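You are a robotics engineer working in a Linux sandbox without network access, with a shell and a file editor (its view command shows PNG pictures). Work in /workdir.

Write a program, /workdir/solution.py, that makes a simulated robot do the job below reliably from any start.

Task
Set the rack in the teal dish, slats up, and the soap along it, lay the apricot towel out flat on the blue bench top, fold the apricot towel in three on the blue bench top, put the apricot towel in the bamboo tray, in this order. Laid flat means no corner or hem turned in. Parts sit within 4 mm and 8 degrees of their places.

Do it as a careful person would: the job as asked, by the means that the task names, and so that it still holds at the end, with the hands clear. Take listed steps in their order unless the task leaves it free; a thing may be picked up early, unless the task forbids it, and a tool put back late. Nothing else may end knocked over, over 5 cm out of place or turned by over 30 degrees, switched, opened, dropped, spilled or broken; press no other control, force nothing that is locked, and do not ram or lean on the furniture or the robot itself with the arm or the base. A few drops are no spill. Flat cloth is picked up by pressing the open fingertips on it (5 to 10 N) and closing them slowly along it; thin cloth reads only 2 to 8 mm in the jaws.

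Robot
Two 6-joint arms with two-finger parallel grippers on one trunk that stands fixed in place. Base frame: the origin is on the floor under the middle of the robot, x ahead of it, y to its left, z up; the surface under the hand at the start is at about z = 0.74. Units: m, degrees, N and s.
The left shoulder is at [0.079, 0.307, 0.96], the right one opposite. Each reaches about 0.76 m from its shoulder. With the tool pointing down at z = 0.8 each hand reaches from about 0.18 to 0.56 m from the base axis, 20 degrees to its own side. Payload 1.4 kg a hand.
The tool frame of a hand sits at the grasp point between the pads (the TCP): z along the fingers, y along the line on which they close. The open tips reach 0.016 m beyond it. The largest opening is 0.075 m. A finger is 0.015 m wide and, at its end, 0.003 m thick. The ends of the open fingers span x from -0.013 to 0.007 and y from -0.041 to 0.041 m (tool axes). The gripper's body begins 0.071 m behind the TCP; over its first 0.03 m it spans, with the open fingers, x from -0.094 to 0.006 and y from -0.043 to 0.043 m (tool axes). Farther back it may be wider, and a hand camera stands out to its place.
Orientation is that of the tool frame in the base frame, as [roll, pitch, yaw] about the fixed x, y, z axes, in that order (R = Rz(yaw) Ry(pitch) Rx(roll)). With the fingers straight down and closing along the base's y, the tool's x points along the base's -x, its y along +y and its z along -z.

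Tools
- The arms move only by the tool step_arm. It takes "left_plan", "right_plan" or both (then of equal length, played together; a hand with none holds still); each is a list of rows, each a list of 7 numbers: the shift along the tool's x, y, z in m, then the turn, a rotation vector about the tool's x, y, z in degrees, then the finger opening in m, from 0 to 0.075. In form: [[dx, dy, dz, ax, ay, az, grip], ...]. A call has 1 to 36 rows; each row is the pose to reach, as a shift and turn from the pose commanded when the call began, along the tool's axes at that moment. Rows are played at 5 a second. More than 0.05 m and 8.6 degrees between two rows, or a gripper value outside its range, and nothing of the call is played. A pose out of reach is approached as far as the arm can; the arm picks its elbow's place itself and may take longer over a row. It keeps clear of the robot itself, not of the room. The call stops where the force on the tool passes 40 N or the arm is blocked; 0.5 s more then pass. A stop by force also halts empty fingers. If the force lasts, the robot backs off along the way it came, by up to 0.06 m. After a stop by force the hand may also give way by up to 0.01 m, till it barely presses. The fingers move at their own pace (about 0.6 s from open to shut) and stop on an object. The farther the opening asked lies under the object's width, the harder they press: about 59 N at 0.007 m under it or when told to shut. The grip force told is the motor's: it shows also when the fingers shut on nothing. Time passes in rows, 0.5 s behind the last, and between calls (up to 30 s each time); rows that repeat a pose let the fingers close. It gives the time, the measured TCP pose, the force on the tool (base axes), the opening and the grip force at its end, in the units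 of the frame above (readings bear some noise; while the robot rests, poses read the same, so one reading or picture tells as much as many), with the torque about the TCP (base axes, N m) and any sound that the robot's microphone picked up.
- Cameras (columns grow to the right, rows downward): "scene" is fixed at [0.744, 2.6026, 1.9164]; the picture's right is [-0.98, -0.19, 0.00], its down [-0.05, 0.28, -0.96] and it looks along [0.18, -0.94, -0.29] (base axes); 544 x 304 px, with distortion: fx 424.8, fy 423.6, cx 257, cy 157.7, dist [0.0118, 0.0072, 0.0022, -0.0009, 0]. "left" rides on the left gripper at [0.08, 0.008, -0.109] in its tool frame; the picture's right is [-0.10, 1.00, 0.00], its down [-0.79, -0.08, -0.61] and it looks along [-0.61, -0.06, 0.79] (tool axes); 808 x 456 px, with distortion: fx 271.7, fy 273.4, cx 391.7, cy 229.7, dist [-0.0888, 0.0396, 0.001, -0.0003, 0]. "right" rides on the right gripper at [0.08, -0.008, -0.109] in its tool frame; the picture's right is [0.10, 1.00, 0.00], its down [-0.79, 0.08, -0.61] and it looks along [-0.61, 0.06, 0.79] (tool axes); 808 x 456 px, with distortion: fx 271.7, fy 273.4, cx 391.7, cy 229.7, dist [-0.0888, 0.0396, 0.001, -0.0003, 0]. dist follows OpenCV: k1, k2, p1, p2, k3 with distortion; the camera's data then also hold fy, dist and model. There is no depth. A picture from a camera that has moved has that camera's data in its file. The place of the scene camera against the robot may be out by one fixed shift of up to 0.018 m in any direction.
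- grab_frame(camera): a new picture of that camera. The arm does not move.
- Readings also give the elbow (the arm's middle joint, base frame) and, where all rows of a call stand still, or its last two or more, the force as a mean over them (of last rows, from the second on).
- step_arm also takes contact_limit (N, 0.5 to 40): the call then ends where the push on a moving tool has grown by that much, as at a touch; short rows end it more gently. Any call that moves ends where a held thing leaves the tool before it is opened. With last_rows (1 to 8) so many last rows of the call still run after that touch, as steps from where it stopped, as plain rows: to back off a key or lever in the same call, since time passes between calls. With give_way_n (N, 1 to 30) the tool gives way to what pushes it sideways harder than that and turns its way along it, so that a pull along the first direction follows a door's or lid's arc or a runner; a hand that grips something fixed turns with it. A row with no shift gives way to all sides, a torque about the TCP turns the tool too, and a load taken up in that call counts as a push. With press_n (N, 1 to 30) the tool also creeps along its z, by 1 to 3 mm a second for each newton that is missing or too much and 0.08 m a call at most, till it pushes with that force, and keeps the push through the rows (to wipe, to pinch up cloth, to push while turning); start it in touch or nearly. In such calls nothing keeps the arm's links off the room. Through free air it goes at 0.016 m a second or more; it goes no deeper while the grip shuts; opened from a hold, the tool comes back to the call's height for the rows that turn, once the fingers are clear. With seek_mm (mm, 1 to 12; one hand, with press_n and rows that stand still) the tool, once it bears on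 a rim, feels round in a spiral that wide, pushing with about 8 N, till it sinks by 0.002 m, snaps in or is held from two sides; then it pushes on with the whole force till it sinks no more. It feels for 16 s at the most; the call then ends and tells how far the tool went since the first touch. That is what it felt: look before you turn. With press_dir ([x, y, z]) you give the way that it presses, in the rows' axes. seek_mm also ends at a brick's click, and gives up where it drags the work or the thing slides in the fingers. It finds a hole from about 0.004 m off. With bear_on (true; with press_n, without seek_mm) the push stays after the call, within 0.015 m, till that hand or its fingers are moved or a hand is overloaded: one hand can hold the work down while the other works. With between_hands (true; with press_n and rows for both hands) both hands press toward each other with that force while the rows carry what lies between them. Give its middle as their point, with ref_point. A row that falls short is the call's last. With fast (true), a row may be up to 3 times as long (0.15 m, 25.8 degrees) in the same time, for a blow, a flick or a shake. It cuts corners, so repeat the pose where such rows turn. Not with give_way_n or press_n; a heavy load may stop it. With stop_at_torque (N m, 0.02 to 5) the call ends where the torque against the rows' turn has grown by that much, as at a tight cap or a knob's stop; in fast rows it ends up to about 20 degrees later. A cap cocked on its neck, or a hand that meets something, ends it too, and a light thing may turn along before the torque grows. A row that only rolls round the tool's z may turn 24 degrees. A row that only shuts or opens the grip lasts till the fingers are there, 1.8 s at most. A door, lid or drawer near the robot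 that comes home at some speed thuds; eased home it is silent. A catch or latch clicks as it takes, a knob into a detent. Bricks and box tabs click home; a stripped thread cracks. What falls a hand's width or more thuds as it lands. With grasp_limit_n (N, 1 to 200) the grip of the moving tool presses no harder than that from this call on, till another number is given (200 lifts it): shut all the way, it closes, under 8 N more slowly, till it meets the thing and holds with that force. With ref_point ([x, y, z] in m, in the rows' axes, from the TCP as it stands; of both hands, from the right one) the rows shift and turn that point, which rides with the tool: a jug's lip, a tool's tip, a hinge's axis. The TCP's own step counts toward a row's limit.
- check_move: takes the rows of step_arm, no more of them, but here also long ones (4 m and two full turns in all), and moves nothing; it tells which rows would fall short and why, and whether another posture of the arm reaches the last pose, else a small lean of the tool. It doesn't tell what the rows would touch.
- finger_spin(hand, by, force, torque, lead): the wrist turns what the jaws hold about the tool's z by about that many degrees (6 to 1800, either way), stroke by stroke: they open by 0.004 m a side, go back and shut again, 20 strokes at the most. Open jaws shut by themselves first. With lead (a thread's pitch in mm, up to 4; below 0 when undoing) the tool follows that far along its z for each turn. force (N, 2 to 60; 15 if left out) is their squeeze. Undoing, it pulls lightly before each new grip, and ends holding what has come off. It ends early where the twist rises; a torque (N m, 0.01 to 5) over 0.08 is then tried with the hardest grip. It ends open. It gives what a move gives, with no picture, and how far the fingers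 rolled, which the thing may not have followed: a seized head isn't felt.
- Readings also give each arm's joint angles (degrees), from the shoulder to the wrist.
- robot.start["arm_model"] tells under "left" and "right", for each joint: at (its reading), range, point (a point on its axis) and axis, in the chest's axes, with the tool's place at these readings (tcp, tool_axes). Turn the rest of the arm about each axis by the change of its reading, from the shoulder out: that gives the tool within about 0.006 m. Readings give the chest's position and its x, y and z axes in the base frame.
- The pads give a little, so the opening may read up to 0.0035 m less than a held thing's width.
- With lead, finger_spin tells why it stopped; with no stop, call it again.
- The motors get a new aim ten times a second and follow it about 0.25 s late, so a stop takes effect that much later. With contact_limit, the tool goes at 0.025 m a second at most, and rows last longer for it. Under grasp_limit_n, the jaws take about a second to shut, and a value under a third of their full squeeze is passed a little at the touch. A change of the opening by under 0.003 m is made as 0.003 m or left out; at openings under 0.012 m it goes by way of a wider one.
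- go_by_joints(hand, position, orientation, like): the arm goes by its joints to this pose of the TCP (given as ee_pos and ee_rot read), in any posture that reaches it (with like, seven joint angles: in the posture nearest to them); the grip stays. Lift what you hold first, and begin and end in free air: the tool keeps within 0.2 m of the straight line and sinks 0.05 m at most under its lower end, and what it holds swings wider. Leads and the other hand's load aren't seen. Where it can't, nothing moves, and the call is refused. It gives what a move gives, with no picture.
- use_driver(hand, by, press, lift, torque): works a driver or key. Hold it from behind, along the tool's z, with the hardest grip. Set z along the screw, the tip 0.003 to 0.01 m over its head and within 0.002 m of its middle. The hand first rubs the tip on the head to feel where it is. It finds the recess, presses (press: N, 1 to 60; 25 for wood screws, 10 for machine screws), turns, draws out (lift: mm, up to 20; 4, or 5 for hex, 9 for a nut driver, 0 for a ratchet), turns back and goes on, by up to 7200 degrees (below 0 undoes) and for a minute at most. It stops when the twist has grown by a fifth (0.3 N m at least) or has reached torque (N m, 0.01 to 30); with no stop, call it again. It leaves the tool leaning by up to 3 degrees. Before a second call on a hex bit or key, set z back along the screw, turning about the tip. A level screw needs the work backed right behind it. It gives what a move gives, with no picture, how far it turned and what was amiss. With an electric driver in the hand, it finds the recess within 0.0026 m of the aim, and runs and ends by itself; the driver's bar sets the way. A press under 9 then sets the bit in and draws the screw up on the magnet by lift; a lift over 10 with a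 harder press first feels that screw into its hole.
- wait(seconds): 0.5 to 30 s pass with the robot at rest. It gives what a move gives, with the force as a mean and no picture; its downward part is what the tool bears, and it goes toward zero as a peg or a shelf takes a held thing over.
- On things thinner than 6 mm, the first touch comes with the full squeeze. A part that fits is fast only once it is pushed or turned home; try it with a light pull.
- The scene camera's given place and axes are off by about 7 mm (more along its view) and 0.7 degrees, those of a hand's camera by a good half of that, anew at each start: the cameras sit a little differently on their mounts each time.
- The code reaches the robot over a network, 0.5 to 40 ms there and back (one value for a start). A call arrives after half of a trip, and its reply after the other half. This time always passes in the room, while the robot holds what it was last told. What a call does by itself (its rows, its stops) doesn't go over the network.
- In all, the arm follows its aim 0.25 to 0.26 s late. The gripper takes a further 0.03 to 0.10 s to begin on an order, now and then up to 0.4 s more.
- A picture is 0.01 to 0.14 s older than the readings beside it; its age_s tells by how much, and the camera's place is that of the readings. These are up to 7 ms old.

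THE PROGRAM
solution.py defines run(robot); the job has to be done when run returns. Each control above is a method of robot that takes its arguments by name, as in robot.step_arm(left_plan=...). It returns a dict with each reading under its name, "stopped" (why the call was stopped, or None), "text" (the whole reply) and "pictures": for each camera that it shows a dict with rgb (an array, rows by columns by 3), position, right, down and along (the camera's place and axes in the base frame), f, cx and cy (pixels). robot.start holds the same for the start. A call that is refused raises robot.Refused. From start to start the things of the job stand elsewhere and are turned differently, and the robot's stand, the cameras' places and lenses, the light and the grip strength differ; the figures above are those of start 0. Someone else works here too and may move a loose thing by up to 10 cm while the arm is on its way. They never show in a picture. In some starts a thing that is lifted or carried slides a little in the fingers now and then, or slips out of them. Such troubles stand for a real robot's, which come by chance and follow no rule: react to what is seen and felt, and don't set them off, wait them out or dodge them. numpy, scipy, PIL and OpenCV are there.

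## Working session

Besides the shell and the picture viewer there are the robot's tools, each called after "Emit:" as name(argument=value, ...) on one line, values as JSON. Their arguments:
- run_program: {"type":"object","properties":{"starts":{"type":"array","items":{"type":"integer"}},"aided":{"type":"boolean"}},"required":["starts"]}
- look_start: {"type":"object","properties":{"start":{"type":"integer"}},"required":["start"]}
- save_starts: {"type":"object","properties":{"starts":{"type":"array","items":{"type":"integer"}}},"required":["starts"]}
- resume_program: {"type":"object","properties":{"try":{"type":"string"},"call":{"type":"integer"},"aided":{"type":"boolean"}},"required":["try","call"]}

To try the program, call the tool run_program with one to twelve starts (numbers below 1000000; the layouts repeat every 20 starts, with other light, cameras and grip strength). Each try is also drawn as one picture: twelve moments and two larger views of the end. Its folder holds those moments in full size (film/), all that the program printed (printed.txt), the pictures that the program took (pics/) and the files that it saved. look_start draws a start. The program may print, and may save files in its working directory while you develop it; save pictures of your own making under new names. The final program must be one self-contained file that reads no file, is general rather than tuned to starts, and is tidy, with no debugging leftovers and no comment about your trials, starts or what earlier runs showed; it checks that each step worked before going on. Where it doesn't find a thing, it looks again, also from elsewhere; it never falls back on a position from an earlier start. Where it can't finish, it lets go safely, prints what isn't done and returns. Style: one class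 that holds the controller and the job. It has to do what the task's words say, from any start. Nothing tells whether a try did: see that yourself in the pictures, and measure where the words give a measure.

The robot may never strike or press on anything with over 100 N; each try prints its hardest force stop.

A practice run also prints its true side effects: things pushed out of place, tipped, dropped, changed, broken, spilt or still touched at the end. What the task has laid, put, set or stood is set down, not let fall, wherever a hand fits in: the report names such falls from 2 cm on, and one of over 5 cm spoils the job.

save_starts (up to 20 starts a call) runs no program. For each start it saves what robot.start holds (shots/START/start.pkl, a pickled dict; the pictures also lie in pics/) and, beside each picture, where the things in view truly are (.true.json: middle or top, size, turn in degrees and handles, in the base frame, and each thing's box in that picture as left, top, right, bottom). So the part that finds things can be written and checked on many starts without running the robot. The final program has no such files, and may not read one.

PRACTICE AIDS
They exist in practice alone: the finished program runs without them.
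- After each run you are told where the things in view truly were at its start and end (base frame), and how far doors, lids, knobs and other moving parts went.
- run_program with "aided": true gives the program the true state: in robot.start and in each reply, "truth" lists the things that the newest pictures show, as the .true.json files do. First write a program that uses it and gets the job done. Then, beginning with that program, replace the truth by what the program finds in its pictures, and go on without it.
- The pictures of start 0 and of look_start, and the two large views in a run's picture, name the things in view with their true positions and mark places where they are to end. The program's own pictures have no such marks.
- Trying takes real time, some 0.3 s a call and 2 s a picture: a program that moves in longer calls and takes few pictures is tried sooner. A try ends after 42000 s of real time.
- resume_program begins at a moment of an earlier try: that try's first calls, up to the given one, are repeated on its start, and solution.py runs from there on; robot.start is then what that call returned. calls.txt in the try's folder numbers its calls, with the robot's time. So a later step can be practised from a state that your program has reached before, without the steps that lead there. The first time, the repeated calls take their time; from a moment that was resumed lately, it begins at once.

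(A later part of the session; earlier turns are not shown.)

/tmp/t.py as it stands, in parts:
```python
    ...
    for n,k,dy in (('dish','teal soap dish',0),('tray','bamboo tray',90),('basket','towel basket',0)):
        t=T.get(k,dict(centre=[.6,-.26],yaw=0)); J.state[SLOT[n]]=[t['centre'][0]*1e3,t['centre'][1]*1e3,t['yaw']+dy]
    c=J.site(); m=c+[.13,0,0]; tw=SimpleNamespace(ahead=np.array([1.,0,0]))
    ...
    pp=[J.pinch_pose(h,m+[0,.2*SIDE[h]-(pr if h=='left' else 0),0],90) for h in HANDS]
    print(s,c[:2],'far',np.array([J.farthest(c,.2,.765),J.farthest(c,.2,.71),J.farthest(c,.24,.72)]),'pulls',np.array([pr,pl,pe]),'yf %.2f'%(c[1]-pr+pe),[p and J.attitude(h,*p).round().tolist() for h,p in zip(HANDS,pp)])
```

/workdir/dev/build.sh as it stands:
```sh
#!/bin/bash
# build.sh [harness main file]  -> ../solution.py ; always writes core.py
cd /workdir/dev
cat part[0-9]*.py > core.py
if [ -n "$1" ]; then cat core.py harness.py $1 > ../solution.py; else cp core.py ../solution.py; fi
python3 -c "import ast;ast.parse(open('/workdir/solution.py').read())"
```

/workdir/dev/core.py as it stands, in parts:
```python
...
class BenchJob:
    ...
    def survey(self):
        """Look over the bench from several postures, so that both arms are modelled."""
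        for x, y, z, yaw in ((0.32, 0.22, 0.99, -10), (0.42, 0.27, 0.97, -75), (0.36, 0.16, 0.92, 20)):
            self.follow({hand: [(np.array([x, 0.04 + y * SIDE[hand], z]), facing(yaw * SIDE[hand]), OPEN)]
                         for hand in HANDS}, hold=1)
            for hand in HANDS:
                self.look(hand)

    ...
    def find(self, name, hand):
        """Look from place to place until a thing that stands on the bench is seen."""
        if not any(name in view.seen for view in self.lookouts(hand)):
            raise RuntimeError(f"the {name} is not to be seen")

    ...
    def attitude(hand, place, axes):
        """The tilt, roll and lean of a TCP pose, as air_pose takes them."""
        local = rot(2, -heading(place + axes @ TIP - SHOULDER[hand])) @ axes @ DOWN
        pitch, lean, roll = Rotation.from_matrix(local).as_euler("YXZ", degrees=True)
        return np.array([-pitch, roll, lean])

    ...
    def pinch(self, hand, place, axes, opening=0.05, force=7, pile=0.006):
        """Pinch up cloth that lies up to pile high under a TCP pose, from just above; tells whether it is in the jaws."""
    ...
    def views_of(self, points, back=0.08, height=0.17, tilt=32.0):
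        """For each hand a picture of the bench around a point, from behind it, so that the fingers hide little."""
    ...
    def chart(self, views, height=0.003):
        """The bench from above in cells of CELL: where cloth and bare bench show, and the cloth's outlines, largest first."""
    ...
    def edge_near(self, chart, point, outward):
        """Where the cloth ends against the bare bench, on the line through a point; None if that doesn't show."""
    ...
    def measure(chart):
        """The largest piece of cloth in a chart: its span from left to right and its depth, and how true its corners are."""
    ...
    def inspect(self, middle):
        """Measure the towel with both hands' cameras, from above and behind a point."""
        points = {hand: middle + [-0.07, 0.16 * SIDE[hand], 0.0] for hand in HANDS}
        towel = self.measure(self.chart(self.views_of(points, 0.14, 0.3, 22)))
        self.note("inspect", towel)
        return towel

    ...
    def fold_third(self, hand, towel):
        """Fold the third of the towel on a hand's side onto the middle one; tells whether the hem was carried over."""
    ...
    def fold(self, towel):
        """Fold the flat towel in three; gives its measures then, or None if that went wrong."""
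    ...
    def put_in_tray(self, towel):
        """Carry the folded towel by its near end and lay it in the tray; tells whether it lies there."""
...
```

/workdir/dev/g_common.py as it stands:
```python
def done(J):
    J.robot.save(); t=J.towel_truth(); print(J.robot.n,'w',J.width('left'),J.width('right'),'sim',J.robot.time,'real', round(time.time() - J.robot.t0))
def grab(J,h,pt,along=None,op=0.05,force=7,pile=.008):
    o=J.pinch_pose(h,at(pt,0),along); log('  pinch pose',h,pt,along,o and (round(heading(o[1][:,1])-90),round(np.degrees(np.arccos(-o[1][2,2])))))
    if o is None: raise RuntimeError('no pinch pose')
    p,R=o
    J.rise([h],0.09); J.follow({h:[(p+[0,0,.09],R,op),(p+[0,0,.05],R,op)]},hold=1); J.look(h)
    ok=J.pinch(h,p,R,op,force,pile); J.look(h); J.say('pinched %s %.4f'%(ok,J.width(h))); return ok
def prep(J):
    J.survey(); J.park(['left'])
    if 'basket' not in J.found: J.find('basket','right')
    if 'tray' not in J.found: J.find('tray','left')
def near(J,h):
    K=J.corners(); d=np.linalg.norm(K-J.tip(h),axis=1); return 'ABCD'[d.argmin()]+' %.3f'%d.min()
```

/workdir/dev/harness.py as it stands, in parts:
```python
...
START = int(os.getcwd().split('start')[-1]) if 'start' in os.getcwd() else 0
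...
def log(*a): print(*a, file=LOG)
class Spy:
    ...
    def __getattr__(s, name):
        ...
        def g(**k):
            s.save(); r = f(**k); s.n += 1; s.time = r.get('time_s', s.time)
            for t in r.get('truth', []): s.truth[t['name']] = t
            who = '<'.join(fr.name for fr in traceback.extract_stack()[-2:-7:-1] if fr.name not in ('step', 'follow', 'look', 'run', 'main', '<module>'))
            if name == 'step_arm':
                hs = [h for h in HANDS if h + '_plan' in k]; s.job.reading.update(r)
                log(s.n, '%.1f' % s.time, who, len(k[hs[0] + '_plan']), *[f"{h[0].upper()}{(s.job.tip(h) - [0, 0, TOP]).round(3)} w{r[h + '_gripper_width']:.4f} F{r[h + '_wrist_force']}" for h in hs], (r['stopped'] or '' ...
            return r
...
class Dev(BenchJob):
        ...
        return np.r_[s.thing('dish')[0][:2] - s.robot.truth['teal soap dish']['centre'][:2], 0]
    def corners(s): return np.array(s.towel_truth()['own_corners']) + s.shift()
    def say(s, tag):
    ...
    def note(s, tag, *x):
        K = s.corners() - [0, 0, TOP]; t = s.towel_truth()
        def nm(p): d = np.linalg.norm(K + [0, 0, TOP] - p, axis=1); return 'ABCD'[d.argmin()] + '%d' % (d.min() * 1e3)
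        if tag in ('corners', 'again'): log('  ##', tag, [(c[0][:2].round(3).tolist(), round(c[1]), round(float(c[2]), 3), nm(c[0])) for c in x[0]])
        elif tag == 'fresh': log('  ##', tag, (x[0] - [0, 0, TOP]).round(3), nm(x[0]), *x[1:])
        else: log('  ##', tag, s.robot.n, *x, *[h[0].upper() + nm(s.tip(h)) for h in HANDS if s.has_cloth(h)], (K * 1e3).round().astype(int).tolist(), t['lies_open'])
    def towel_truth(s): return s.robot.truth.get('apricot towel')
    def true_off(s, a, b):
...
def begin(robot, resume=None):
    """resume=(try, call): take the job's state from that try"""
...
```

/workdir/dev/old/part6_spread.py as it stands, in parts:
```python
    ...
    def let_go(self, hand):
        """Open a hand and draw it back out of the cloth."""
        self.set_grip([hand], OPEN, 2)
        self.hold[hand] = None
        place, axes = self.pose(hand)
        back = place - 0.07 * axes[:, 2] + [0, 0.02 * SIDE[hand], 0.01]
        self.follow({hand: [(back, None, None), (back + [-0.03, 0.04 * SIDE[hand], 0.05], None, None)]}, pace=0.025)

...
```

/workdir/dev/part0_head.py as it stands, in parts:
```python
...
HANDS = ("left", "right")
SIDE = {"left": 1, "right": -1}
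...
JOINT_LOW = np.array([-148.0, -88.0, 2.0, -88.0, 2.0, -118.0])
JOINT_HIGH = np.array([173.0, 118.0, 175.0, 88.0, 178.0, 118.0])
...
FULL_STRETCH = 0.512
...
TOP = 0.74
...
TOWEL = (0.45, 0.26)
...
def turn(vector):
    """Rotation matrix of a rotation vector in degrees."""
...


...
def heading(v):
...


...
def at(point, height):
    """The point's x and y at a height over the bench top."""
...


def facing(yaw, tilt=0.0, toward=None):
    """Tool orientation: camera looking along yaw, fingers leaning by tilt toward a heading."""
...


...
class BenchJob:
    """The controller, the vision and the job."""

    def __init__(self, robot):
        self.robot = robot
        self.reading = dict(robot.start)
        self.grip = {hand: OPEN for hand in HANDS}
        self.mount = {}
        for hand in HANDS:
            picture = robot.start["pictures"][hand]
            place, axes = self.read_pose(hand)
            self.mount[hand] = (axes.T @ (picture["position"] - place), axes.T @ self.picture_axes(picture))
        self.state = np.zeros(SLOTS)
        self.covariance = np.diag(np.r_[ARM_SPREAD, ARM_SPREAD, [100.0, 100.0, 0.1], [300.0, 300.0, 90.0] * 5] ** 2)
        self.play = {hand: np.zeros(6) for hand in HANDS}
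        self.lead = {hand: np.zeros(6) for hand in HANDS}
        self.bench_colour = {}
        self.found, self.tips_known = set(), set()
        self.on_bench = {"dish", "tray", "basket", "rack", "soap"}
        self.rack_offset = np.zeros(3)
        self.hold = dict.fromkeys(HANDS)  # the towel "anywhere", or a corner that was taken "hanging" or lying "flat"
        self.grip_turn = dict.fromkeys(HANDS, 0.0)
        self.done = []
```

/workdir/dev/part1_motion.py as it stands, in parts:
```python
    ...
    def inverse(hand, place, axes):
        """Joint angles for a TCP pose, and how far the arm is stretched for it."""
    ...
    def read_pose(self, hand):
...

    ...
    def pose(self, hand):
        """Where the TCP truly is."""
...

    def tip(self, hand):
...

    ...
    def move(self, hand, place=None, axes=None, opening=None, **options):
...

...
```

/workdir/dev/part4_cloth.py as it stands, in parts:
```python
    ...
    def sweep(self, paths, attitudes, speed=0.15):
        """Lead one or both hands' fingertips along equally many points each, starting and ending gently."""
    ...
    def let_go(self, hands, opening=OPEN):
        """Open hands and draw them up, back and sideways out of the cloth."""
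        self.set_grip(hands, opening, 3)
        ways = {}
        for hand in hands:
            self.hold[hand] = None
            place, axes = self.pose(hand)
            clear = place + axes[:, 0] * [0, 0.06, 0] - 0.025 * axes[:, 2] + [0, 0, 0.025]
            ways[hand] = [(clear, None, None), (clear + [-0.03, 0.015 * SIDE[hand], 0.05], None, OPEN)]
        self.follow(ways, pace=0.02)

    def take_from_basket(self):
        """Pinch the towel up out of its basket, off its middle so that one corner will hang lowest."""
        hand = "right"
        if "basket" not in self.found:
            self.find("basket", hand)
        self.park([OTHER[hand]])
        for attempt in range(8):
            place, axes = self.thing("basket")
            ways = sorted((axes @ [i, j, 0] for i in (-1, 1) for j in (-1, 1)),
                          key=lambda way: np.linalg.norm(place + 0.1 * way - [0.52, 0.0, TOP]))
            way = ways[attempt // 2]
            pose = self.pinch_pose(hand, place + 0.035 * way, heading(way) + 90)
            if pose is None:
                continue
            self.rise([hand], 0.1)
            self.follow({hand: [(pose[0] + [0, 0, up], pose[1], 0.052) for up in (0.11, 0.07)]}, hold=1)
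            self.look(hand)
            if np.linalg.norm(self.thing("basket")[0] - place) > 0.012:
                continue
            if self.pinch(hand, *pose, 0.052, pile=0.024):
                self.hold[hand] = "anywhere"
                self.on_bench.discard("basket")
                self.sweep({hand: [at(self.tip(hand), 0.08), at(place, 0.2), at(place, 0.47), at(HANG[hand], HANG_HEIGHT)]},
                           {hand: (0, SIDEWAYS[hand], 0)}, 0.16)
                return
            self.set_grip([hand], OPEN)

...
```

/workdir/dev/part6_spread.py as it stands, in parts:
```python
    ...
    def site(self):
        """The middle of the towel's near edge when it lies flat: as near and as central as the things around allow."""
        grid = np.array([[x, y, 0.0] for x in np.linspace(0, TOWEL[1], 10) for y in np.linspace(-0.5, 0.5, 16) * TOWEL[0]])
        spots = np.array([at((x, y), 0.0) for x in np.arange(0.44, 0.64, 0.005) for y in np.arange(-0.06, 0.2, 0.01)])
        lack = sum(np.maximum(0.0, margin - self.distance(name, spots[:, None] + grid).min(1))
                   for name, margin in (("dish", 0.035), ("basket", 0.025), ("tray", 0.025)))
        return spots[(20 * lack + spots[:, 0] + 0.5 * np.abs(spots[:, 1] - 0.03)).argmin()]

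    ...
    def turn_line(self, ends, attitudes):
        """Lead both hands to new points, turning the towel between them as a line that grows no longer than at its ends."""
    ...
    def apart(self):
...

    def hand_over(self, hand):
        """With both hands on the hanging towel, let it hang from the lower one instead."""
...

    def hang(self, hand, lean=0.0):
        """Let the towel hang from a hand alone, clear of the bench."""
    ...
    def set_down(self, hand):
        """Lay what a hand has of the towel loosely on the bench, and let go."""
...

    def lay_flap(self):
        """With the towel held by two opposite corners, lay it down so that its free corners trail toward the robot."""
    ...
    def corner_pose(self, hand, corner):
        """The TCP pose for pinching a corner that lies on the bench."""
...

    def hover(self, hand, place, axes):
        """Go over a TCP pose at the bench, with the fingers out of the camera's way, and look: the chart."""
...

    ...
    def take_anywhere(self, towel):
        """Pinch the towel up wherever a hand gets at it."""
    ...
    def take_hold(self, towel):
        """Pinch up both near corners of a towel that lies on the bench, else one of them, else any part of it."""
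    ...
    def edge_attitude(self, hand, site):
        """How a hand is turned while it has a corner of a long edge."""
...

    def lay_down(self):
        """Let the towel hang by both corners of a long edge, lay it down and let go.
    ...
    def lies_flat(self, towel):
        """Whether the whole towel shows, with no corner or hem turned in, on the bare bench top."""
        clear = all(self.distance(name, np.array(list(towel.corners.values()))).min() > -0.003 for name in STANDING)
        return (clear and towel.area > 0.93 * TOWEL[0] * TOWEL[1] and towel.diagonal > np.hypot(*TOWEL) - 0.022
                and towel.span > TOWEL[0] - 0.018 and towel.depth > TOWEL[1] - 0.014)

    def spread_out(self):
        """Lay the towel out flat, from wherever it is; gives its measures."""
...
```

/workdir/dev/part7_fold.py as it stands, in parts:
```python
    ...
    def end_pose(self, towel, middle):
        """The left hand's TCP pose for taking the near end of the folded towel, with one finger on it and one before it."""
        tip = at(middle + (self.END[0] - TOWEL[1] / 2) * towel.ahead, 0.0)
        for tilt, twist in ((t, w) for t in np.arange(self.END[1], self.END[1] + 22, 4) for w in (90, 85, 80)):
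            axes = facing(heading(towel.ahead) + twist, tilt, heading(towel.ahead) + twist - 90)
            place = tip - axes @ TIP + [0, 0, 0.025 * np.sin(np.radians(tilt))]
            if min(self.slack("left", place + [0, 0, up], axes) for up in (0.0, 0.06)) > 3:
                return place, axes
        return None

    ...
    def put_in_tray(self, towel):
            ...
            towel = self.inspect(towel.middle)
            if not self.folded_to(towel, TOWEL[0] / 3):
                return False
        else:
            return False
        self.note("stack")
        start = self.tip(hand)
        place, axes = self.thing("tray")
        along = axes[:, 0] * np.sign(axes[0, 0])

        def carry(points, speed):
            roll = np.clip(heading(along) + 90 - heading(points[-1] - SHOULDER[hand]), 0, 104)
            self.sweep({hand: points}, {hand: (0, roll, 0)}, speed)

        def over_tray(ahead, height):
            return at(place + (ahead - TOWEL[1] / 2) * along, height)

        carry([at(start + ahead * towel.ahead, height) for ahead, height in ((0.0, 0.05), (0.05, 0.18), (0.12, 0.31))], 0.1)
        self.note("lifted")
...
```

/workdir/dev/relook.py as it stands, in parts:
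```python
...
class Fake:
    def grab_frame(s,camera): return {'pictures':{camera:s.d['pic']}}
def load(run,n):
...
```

```bash
cd /workdir/dev; sed -i "s/t=T.get(k,dict(centre=\[.6,-.26\],yaw=0));/t=T.get(k) or (dict(T['guest tray'],centre=T['guest tray']['top']) if n=='tray' else dict(centre=[.6,-.26],yaw=0));/; s/,\[p and J.attitude(h,\*p).round().tolist() for h,p in zip(HANDS,pp)\])/,J.state[SLOT['basket']][2],J.state[SLOT['tray']][2],J.inverse('left',*J.end_pose(tw,m+[0,-pr+max(pe,pl),0]))[0].round())/" /tmp/t.py; PYTHONPATH=$PYTHONPATH:. python3 /tmp/t.py
```

```text
0 [0.46 0.02] far [0.356 0.3   0.316] pulls [0. 0. 0.] yf 0.02 -92.0 -2.0 [ 31.  50.  85.  35.  94. 111.]
1 [0.44 0.08] far [0.364 0.307 0.326] pulls [0. 0. 0.] yf 0.08 -85.0 -4.0 [ 26.  41. 102.  27.  94. 111.]
2 [0.44 0.03] far [0.374 0.318 0.334] pulls [0. 0. 0.] yf 0.03 -83.0 5.0 [ 32.  46.  93.  31.  94. 111.]
3 [0.44 0.03] far [0.374 0.318 0.334] pulls [0. 0. 0.] yf 0.03 -98.0 -4.0 [ 32.  46.  93.  31.  94. 111.]
4 [0.44 0.03] far [0.374 0.318 0.334] pulls [0. 0. 0.] yf 0.03 -92.0 -5.0 [ 32.  46.  93.  31.  94. 111.]
5 [0.525 0.12 ] far [0.268 0.21  0.232] pulls [0.17 0.09 0.  ] yf -0.05 -105.0 -7.0 [ 26.  60.  66.  45.  94. 111.]
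6 [0.56 0.03] far [0.254 0.198 0.214] pulls [0.07 0.08 0.  ] yf -0.04 -52.0 1.0 [ 25.  69.  48.  54.  94. 114.]
7 [0.495 0.03 ] far [0.319 0.263 0.279] pulls [0.05 0.04 0.  ] yf -0.02 -96.0 0.0 [ 30.  56.  74.  41.  94. 114.]
8 [0.48 0.  ] far [0.338 0.283 0.297] pulls [0. 0. 0.] yf 0.00 -87.0 4.0 [ 32.  56.  74.  41.  94. 112.]
9 [ 0.44 -0.02] far [0.376 0.32  0.336] pulls [0.   0.   0.02] yf 0.00 -103.0 -8.0 [ 35.  49.  87.  34.  94. 114.]
10 [0.47 0.04] far [0.342 0.286 0.303] pulls [0.02 0.   0.  ] yf 0.02 -85.0 2.0 [ 31.  52.  82.  37.  94. 110.]
11 [0.525 0.1  ] far [0.273 0.216 0.237] pulls [0.08 0.   0.  ] yf 0.02 -95.0 1.0 [ 28.  63.  61.  47.  94. 113.]
12 [0.44 0.03] far [0.374 0.318 0.334] pulls [0. 0. 0.] yf 0.03 -97.0 5.0 [ 32.  46.  93.  31.  94. 111.]
13 [0.53 0.08] far [0.274 0.217 0.236] pulls [0.06 0.06 0.  ] yf 0.02 -95.0 1.0 [ 22.  57.  72.  42.  94. 111.]
14 [0.44 0.08] far [0.364 0.307 0.326] pulls [0. 0. 0.] yf 0.08 -84.0 -5.0 [ 26.  41. 102.  27.  94. 111.]
15 [0.54 0.03] far [0.274 0.218 0.234] pulls [0.03 0.   0.  ] yf 0.00 -90.0 4.0 [ 29.  70.  46.  55.  94. 114.]
16 [0.52 0.09] far [0.281 0.224 0.244] pulls [0.06 0.04 0.  ] yf 0.03 0.0 -3.0 [ 23.  56.  75.  41.  94. 113.]
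17 [0.44 0.06] far [0.368 0.312 0.33 ] pulls [0. 0. 0.] yf 0.06 -93.0 -6.0 [ 28.  43.  99.  29.  94. 113.]
18 [0.44 0.03] far [0.374 0.318 0.334] pulls [0. 0. 0.] yf 0.03 -77.0 -5.0 [ 32.  46.  93.  31.  94. 111.]
19 [0.52 0.07] far [0.286 0.229 0.248] pulls [0.04 0.04 0.  ] yf 0.03 -83.0 4.0 [ 23.  56.  75.  41.  94. 113.]
```

```bash
cd /workdir/dev; python3 - <<'E'
p=open('part6_spread.py').read()
p=p.replace('(("dish", 0.035), ("basket", 0.025), ("tray", 0.025))','(("dish", 0.035), ("basket", 0.018), ("tray", 0.018))').replace("(20 * lack + spots","(12 * lack + spots")
open('part6_spread.py','w').write(p)
p=open('part0_head.py').read()
p=p.replace('''    """The controller, the vision and the job."""
''','''    """The controller, the vision and the job."""
    ROUNDS, FOLD, END = 24, (0.03, 0.05, 0.04, 0.14), (0.008, 10, 0.05, 0.002)
''')
open('part0_head.py','w').write(p)
p=open('harness.py').read()
p=p.replace('''        elif tag == 'fresh':''','''        elif tag == 'inspect':
            w = x[0]; d = lambda a, b: int(np.linalg.norm(K[a] - K[b]) * 1e3)
            log('  ##', tag, s.robot.n, w and 'mid %s yaw %d span %.3f depth %.3f ext %s area %.4f diag %.3f flat %s' % (w.middle[:2].round(3), heading(w.ahead), w.span, w.depth, w.extent.round(3), w.area, w.diagonal, s.lies_flat(w)),
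                'TRUE', t['lies_open'], 'top', int((t['top_z'] - TOP) * 1e3), 'diag', d(0, 2), d(1, 3), (K * 1e3).round().astype(int).tolist(), {k: v for k, v in t.items() if k not in ('name', 'centre', 'corners', 'own_corners', 'top_z', 'lies_open', 'box')} or '')
        elif tag == 'fresh':''')
p=p.replace('''    def towel_truth(s)''','''        if tag == 'round' and s.robot.time > s.LIMIT: raise RuntimeError('time')
        for h in s.SNAP.get(tag, ()):
            pic = s.robot.grab_frame(camera=h)['pictures'][h]; pickle.dump(dict(pic=pic), open(f'p{s.robot.n:03d}_{tag.replace(" ", "")}.pkl', 'wb'))
    LIMIT, SNAP = 1e9, {}
    def towel_truth(s)''')
open('harness.py','w').write(p)
E
cat > part8_job.py <<'E'

    # ------------------------------------------------------------------ the job

    def towel_job(self):
        """Lay the towel out, fold it and put it in the tray; from the start again if it comes apart."""
        if "tray" not in self.found:
            self.find("tray", "left")
        for _ in range(5):
            del self.done[2:]
            towel = self.spread_out()
            self.done.append("flat")
            towel = self.fold(towel)
            if towel:
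                self.done.append("folded")
                if self.put_in_tray(towel):
                    self.done.append("in the tray")
                    return
        raise RuntimeError("the towel kept coming apart")
E
cat > /tmp/m.py <<'E'
def run(robot):
    J = begin(robot); J.LIMIT=300; V=START//20%2
    J.FOLD=[(0.03,0.05,0.04,0.14),(0.008,0.045,0.025,0.14)][V]
    J.SNAP=dict(over=HANDS,lifted=HANDS,down=['left'],stack=['left'])
    try:
        J.survey(); log('## site',J.site()); J.towel_job(); print('DONE')
    except RuntimeError as e: print(e)
    except Exception: print(traceback.format_exc()[-600:])
    print(J.done); done(J)
E
cat g_common.py /tmp/m.py > m.py; ./build.sh m.py
cat > /tmp/t.py <<'E'
# dry run of the new code against a kinematic dummy, to catch slips of the pen and rows out of reach
from relook import *
import traceback,time
J,v,T=load('019_start1',int(sorted(glob.glob('/workdir/runs/019_start1/p*_right.pkl'))[-1].split('/')[-1][1:4]))
J2,v2,T=load('019_start1',int(sorted(glob.glob('/workdir/runs/019_start1/p*_left.pkl'))[-1].split('/')[-1][1:4]))
t=time.time(); w=J.measure(J.chart([v,v2])); print(time.time()-t,{k:np.round(x,3).tolist() for k,x in vars(w).items() if k not in('chart','corners')},J.lies_flat(w))
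np.set_printoptions(precision=3)
print([J.edge_near(w.chart,w.middle+s*w.across*w.span/2,s*w.across) for s in (1,-1)], T['apricot towel']['own_corners'])
class D(BenchJob):
    def note(s,*a): print('  #',a[0],[(s.tip(h)-[0,0,TOP]).round(3).tolist() for h in HANDS],[s.attitude(h,*s.pose(h)).round().tolist() for h in HANDS])
    def look(s,h): return v if h=='right' else v2
    def step(s,**k):
        for h in HANDS:
            if h+'_plan' in k:
                p0,r0=s.read_pose(h); worst=99
                for r in k[h+'_plan']:
                    p,R=p0+r0@r[:3],r0@turn(r[3:6]); q,st=s.inverse(h,p,R); worst=min(worst,(q-JOINT_LOW).min(),(JOINT_HIGH-q).min(),(FULL_STRETCH-st)*1e3)
                if worst<1: print('   SHORT',h,round(worst,1),[f.name for f in traceback.extract_stack()[-5:-2]])
                if 'press_n' in k: p=p-[0,0,min(.03,s.tip(h)[2]-TOP-.003)]
                s.reading[h+'_ee_pos']=p; s.reading[h+'_ee_rot']=Rotation.from_matrix(R).as_euler('xyz',degrees=True); s.reading[h+'_gripper_width']=max(r[6],.003); s.lead[h]=np.zeros(6)
J.__class__=D; J.grip_turn=dict(left=12,right=-12)
for site in ((.44,.03),(.53,.12)):
    J.site=lambda:at(site,0); print('SITE',site)
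    J.hold=dict(left=None,right='anywhere'); J.grip['right']=0.;J.reading['right_gripper_width']=.003
    J.hang('right'); J.note('hung'); J.move('left',at((.52,0),.19),facing(-30,85),0.); J.hand_over('left'); J.note('handed')
    J.hang('left',30); J.note('lean'); J.hang('left',-30); J.note('lean');J.hang('left',0.1)
    J.move('right',at((.52,0),.16),facing(30,85),0.); J.hold=dict(left='hanging',right='hanging'); J.lay_flap(); J.note('flap'); J.let_go(['right'])
    J.views_of({'right':J.site()+[.02,-.13,0]}); pose=J.corner_pose('right',(J.site()+[.02,-.13,0],15,.1)); J.hover('right',*pose); J.pinch('right',*pose); J.hold['right']='flat'
    low = at((site[0] + 0.1, J.tip('right')[1]), 0.07)
    J.turn_line({'right': low, 'left': low + [0.02, 0.14, 0.35]},{hand: J.edge_attitude(hand, J.site()) for hand in HANDS}); J.note('steep'); J.lay_down(); J.inspect(J.site()+[.13,0,0])
    for h in HANDS: pose=J.corner_pose(h,(J.site()+[.0,.225*SIDE[h],0],-45*SIDE[h],.1)); J.hover(h,*pose); J.pinch(h,*pose); J.hold[h]='flat'
    J.lay_down(); J.inspect(J.site()+[.13,0,0])
J.fold_third('right',w); J.fold_third('left',w); J.edge_near=lambda c,p,o:p; w.middle[1]=.05; print(J.put_in_tray(w)); J.take_anywhere(w); J.note('any'); J.set_down('left'); J.take_hold(w)
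E
PYTHONPATH=$PYTHONPATH:. python3 /tmp/t.py
```

```text
0.1492781639099121 {'ahead': [1.0, -0.019, 0.0], 'across': [0.019, 1.0, 0.0], 'area': 0.114, 'middle': [0.59, 0.059, 0.74], 'depth': 0.269, 'span': 0.432, 'extent': [0.274, 0.448], 'diagonal': 0.504} False
[array([0.594, 0.274, 0.74 ]), array([ 0.586, -0.157,  0.74 ])] [[0.716, 0.29, 0.743], [0.458, 0.28, 0.744], [0.449, -0.144, 0.744], [0.705, -0.158, 0.752]]
SITE (0.44, 0.03)
  # hung [[0.269, 0.401, 0.222], [0.524, -0.025, 0.631]] [[-1.0, -25.0, 0.0], [84.0, 98.0, -0.0]]
  # handed [[0.521, 0.026, 0.634], [0.469, -0.277, 0.415]] [[85.0, -99.0, 0.0], [50.0, 55.0, 6.0]]
  # lean [[0.52, 0.027, 0.619], [0.469, -0.277, 0.415]] [[92.0, -99.0, 31.0], [50.0, 55.0, 6.0]]
  # lean [[0.525, 0.029, 0.613], [0.469, -0.277, 0.415]] [[82.0, -98.0, -30.0], [50.0, 55.0, 6.0]]
  # spread [[0.438, 0.272, 0.334], [0.439, -0.212, 0.337]] [[56.0, -98.0, 0.0], [56.0, 98.0, -0.0]]
  # flap [[0.64, 0.271, 0.062], [0.64, -0.21, 0.059]] [[55.0, -98.0, -0.0], [54.0, 98.0, 0.0]]
  # steep [[0.56, 0.042, 0.416], [0.541, -0.092, 0.075]] [[50.0, -98.0, -0.0], [12.0, 15.0, -0.0]]
  # curtain [[0.568, 0.235, 0.346], [0.57, -0.174, 0.345]] [[51.0, -98.0, 0.0], [41.0, 14.0, -0.0]]
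  # laid [[0.67, 0.233, 0.051], [0.668, -0.175, 0.046]] [[50.0, -98.0, -0.0], [32.0, 15.0, -0.0]]
  # inspect [[0.363, 0.221, 0.305], [0.369, -0.18, 0.306]] [[23.0, 1.0, -0.0], [23.0, -0.0, -0.0]]
  # curtain [[0.569, 0.234, 0.345], [0.57, -0.174, 0.345]] [[39.0, -23.0, 0.0], [41.0, 14.0, -0.0]]
  # laid [[0.46, 0.228, 0.006], [0.46, -0.168, 0.006]] [[-1.0, -22.0, -0.0], [-1.0, 14.0, 0.0]]
  # inspect [[0.363, 0.224, 0.305], [0.369, -0.18, 0.306]] [[23.0, 0.0, 0.0], [23.0, -0.0, -0.0]]
SITE (0.53, 0.12)
  # hung [[0.363, 0.224, 0.305], [0.514, -0.033, 0.643]] [[23.0, 0.0, 0.0], [86.0, 98.0, -0.0]]
  # handed [[0.522, 0.025, 0.63], [0.47, -0.286, 0.4]] [[84.0, -98.0, -0.0], [50.0, 55.0, 7.0]]
  # lean [[0.521, 0.026, 0.617], [0.47, -0.286, 0.4]] [[91.0, -98.0, 30.0], [50.0, 55.0, 7.0]]
  # lean [[0.526, 0.029, 0.612], [0.47, -0.286, 0.4]] [[82.0, -98.0, -30.0], [50.0, 55.0, 7.0]]
  # spread [[0.531, 0.358, 0.322], [0.528, -0.115, 0.338]] [[54.0, -98.0, -0.0], [56.0, 98.0, 0.0]]
  # flap [[0.729, 0.359, 0.059], [0.73, -0.12, 0.058]] [[54.0, -98.0, -0.0], [54.0, 98.0, 0.0]]
  # steep [[0.651, 0.134, 0.42], [0.629, 0.0, 0.076]] [[57.0, -98.0, 0.0], [38.0, 8.0, 0.0]]
  # curtain [[0.661, 0.321, 0.33], [0.663, -0.083, 0.334]] [[49.0, -98.0, -0.0], [60.0, 8.0, -0.0]]
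  # laid [[0.734, 0.322, 0.049], [0.736, -0.085, 0.05]] [[49.0, -98.0, -0.0], [55.0, 8.0, -0.0]]
  # inspect [[0.449, 0.286, 0.306], [0.464, -0.098, 0.296]] [[23.0, 1.0, -0.0], [22.0, -0.0, 0.0]]
  # curtain [[0.658, 0.324, 0.345], [0.663, -0.084, 0.334]] [[53.0, -35.0, 0.0], [60.0, 8.0, -0.0]]
  # laid [[0.551, 0.321, 0.004], [0.55, -0.078, 0.004]] [[1.0, -35.0, -0.0], [13.0, 7.0, 0.0]]
   SHORT left 0.9 ['lay_down', 'let_go', 'follow']
  # inspect [[0.449, 0.285, 0.306], [0.465, -0.1, 0.297]] [[23.0, 0.0, 0.0], [22.0, -0.0, -0.0]]
  # hem [[0.449, 0.285, 0.306], [0.579, -0.129, 0.046]] [[23.0, 0.0, 0.0], [18.0, -14.0, -4.0]]
  # pulled [[0.449, 0.285, 0.306], [0.579, -0.129, 0.046]] [[23.0, 0.0, 0.0], [18.0, -14.0, -4.0]]
  # over [[0.449, 0.285, 0.306], [0.588, 0.097, 0.021]] [[23.0, 0.0, 0.0], [40.0, -23.0, 0.0]]
  # hem [[0.587, 0.246, 0.046], [0.543, 0.066, 0.119]] [[15.0, 7.0, 2.0], [41.0, -23.0, -0.0]]
  # pulled [[0.587, 0.277, 0.04], [0.543, 0.066, 0.119]] [[11.0, 1.0, -0.0], [41.0, -23.0, -0.0]]
  # over [[0.583, -0.112, 0.02], [0.543, 0.066, 0.119]] [[42.0, 22.0, 0.0], [41.0, -23.0, -0.0]]
   SHORT left -0.1 ['take_stack', 'hover', 'follow']
  # stack [[0.46, 0.053, 0.045], [0.272, -0.403, 0.223]] [[9.0, 115.0, 4.0], [-1.0, 26.0, -0.0]]
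  # lifted [[0.579, 0.053, 0.315], [0.272, -0.403, 0.223]] [[35.0, 104.0, -0.0], [-1.0, 26.0, -0.0]]
  # over tray [[0.55, 0.544, 0.302], [0.272, -0.403, 0.223]] [[35.0, 61.0, -0.0], [-1.0, 26.0, -0.0]]
  # down [[0.316, 0.557, 0.018], [0.272, -0.403, 0.223]] [[-0.0, 41.0, 0.0], [-1.0, 26.0, -0.0]]
  # inspect [[0.352, 0.548, 0.267], [0.272, -0.403, 0.223]] [[11.0, 0.0, 0.0], [-1.0, 26.0, -0.0]]
False
  # any [[0.491, 0.246, 0.045], [0.272, -0.403, 0.223]] [[1.0, 0.0, 0.0], [-1.0, 26.0, -0.0]]
  # corners [[0.378, 0.284, 0.171], [0.272, -0.403, 0.223]] [[32.0, -0.0, -0.0], [-1.0, 26.0, -0.0]]
  # corners [[0.378, 0.284, 0.171], [0.374, -0.174, 0.164]] [[32.0, -0.0, -0.0], [31.0, -0.0, -0.0]]
```

```bash
cd /workdir/dev; python3 - <<'E'
p=open('part4_cloth.py').read()
a=p.index("        ways = {}\n        for hand in hands:\n            self.hold[hand] = None"); b=p.index("    def take_from_basket")
p=p[:a]+'''        paths, attitudes = {}, {}
        for hand in hands:
            self.hold[hand] = None
            place, axes = self.pose(hand)
            clear = self.tip(hand) + axes[:, 0] * [0, 0.06, 0] - 0.025 * axes[:, 2] + [0, 0, 0.025]
            paths[hand], attitudes[hand] = [clear, clear + [-0.03, 0.015 * SIDE[hand], 0.05]], self.attitude(hand, place, axes)
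        self.sweep(paths, attitudes, 0.13)

'''+p[b:]
open('part4_cloth.py','w').write(p)
p=open('part7_fold.py').read()
p=p.replace('for up in (0.0, 0.06)) > 3:\n                return place, axes','for up in (0.0, 0.06)) > 7:\n                return place, axes')
p=p.replace('''        along = axes[:, 0] * np.sign(axes[0, 0])
''','''        along = axes[:, 0] * np.sign(axes[0, 0])
        yaw = heading(along) + heading(self.pose(hand)[1][:, 1]) % 360 - 90 - heading(towel.ahead)
''').replace("np.clip(heading(along) + 90 - heading(points[-1]","np.clip(yaw - heading(points[-1]")
open('part7_fold.py','w').write(p)
p=open('part6_spread.py').read()
p=p.replace("towel.span > TOWEL[0] - 0.018","towel.span > TOWEL[0] - 0.022")
open('part6_spread.py','w').write(p)
E
./build.sh m.py; PYTHONPATH=$PYTHONPATH:. python3 /tmp/t.py | grep -E 'SHORT|stack|lifted|tray|down|Error'
```

```text
  # stack [[0.46, 0.054, 0.045], [0.272, -0.403, 0.223]] [[9.0, 115.0, 4.0], [-1.0, 26.0, -0.0]]
  # lifted [[0.579, 0.053, 0.315], [0.272, -0.403, 0.223]] [[35.0, 104.0, -0.0], [-1.0, 26.0, -0.0]]
  # over tray [[0.55, 0.544, 0.305], [0.272, -0.403, 0.223]] [[35.0, 56.0, -0.0], [-1.0, 26.0, -0.0]]
  # down [[0.316, 0.557, 0.018], [0.272, -0.403, 0.223]] [[-0.0, 36.0, 0.0], [-1.0, 26.0, -0.0]]
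```

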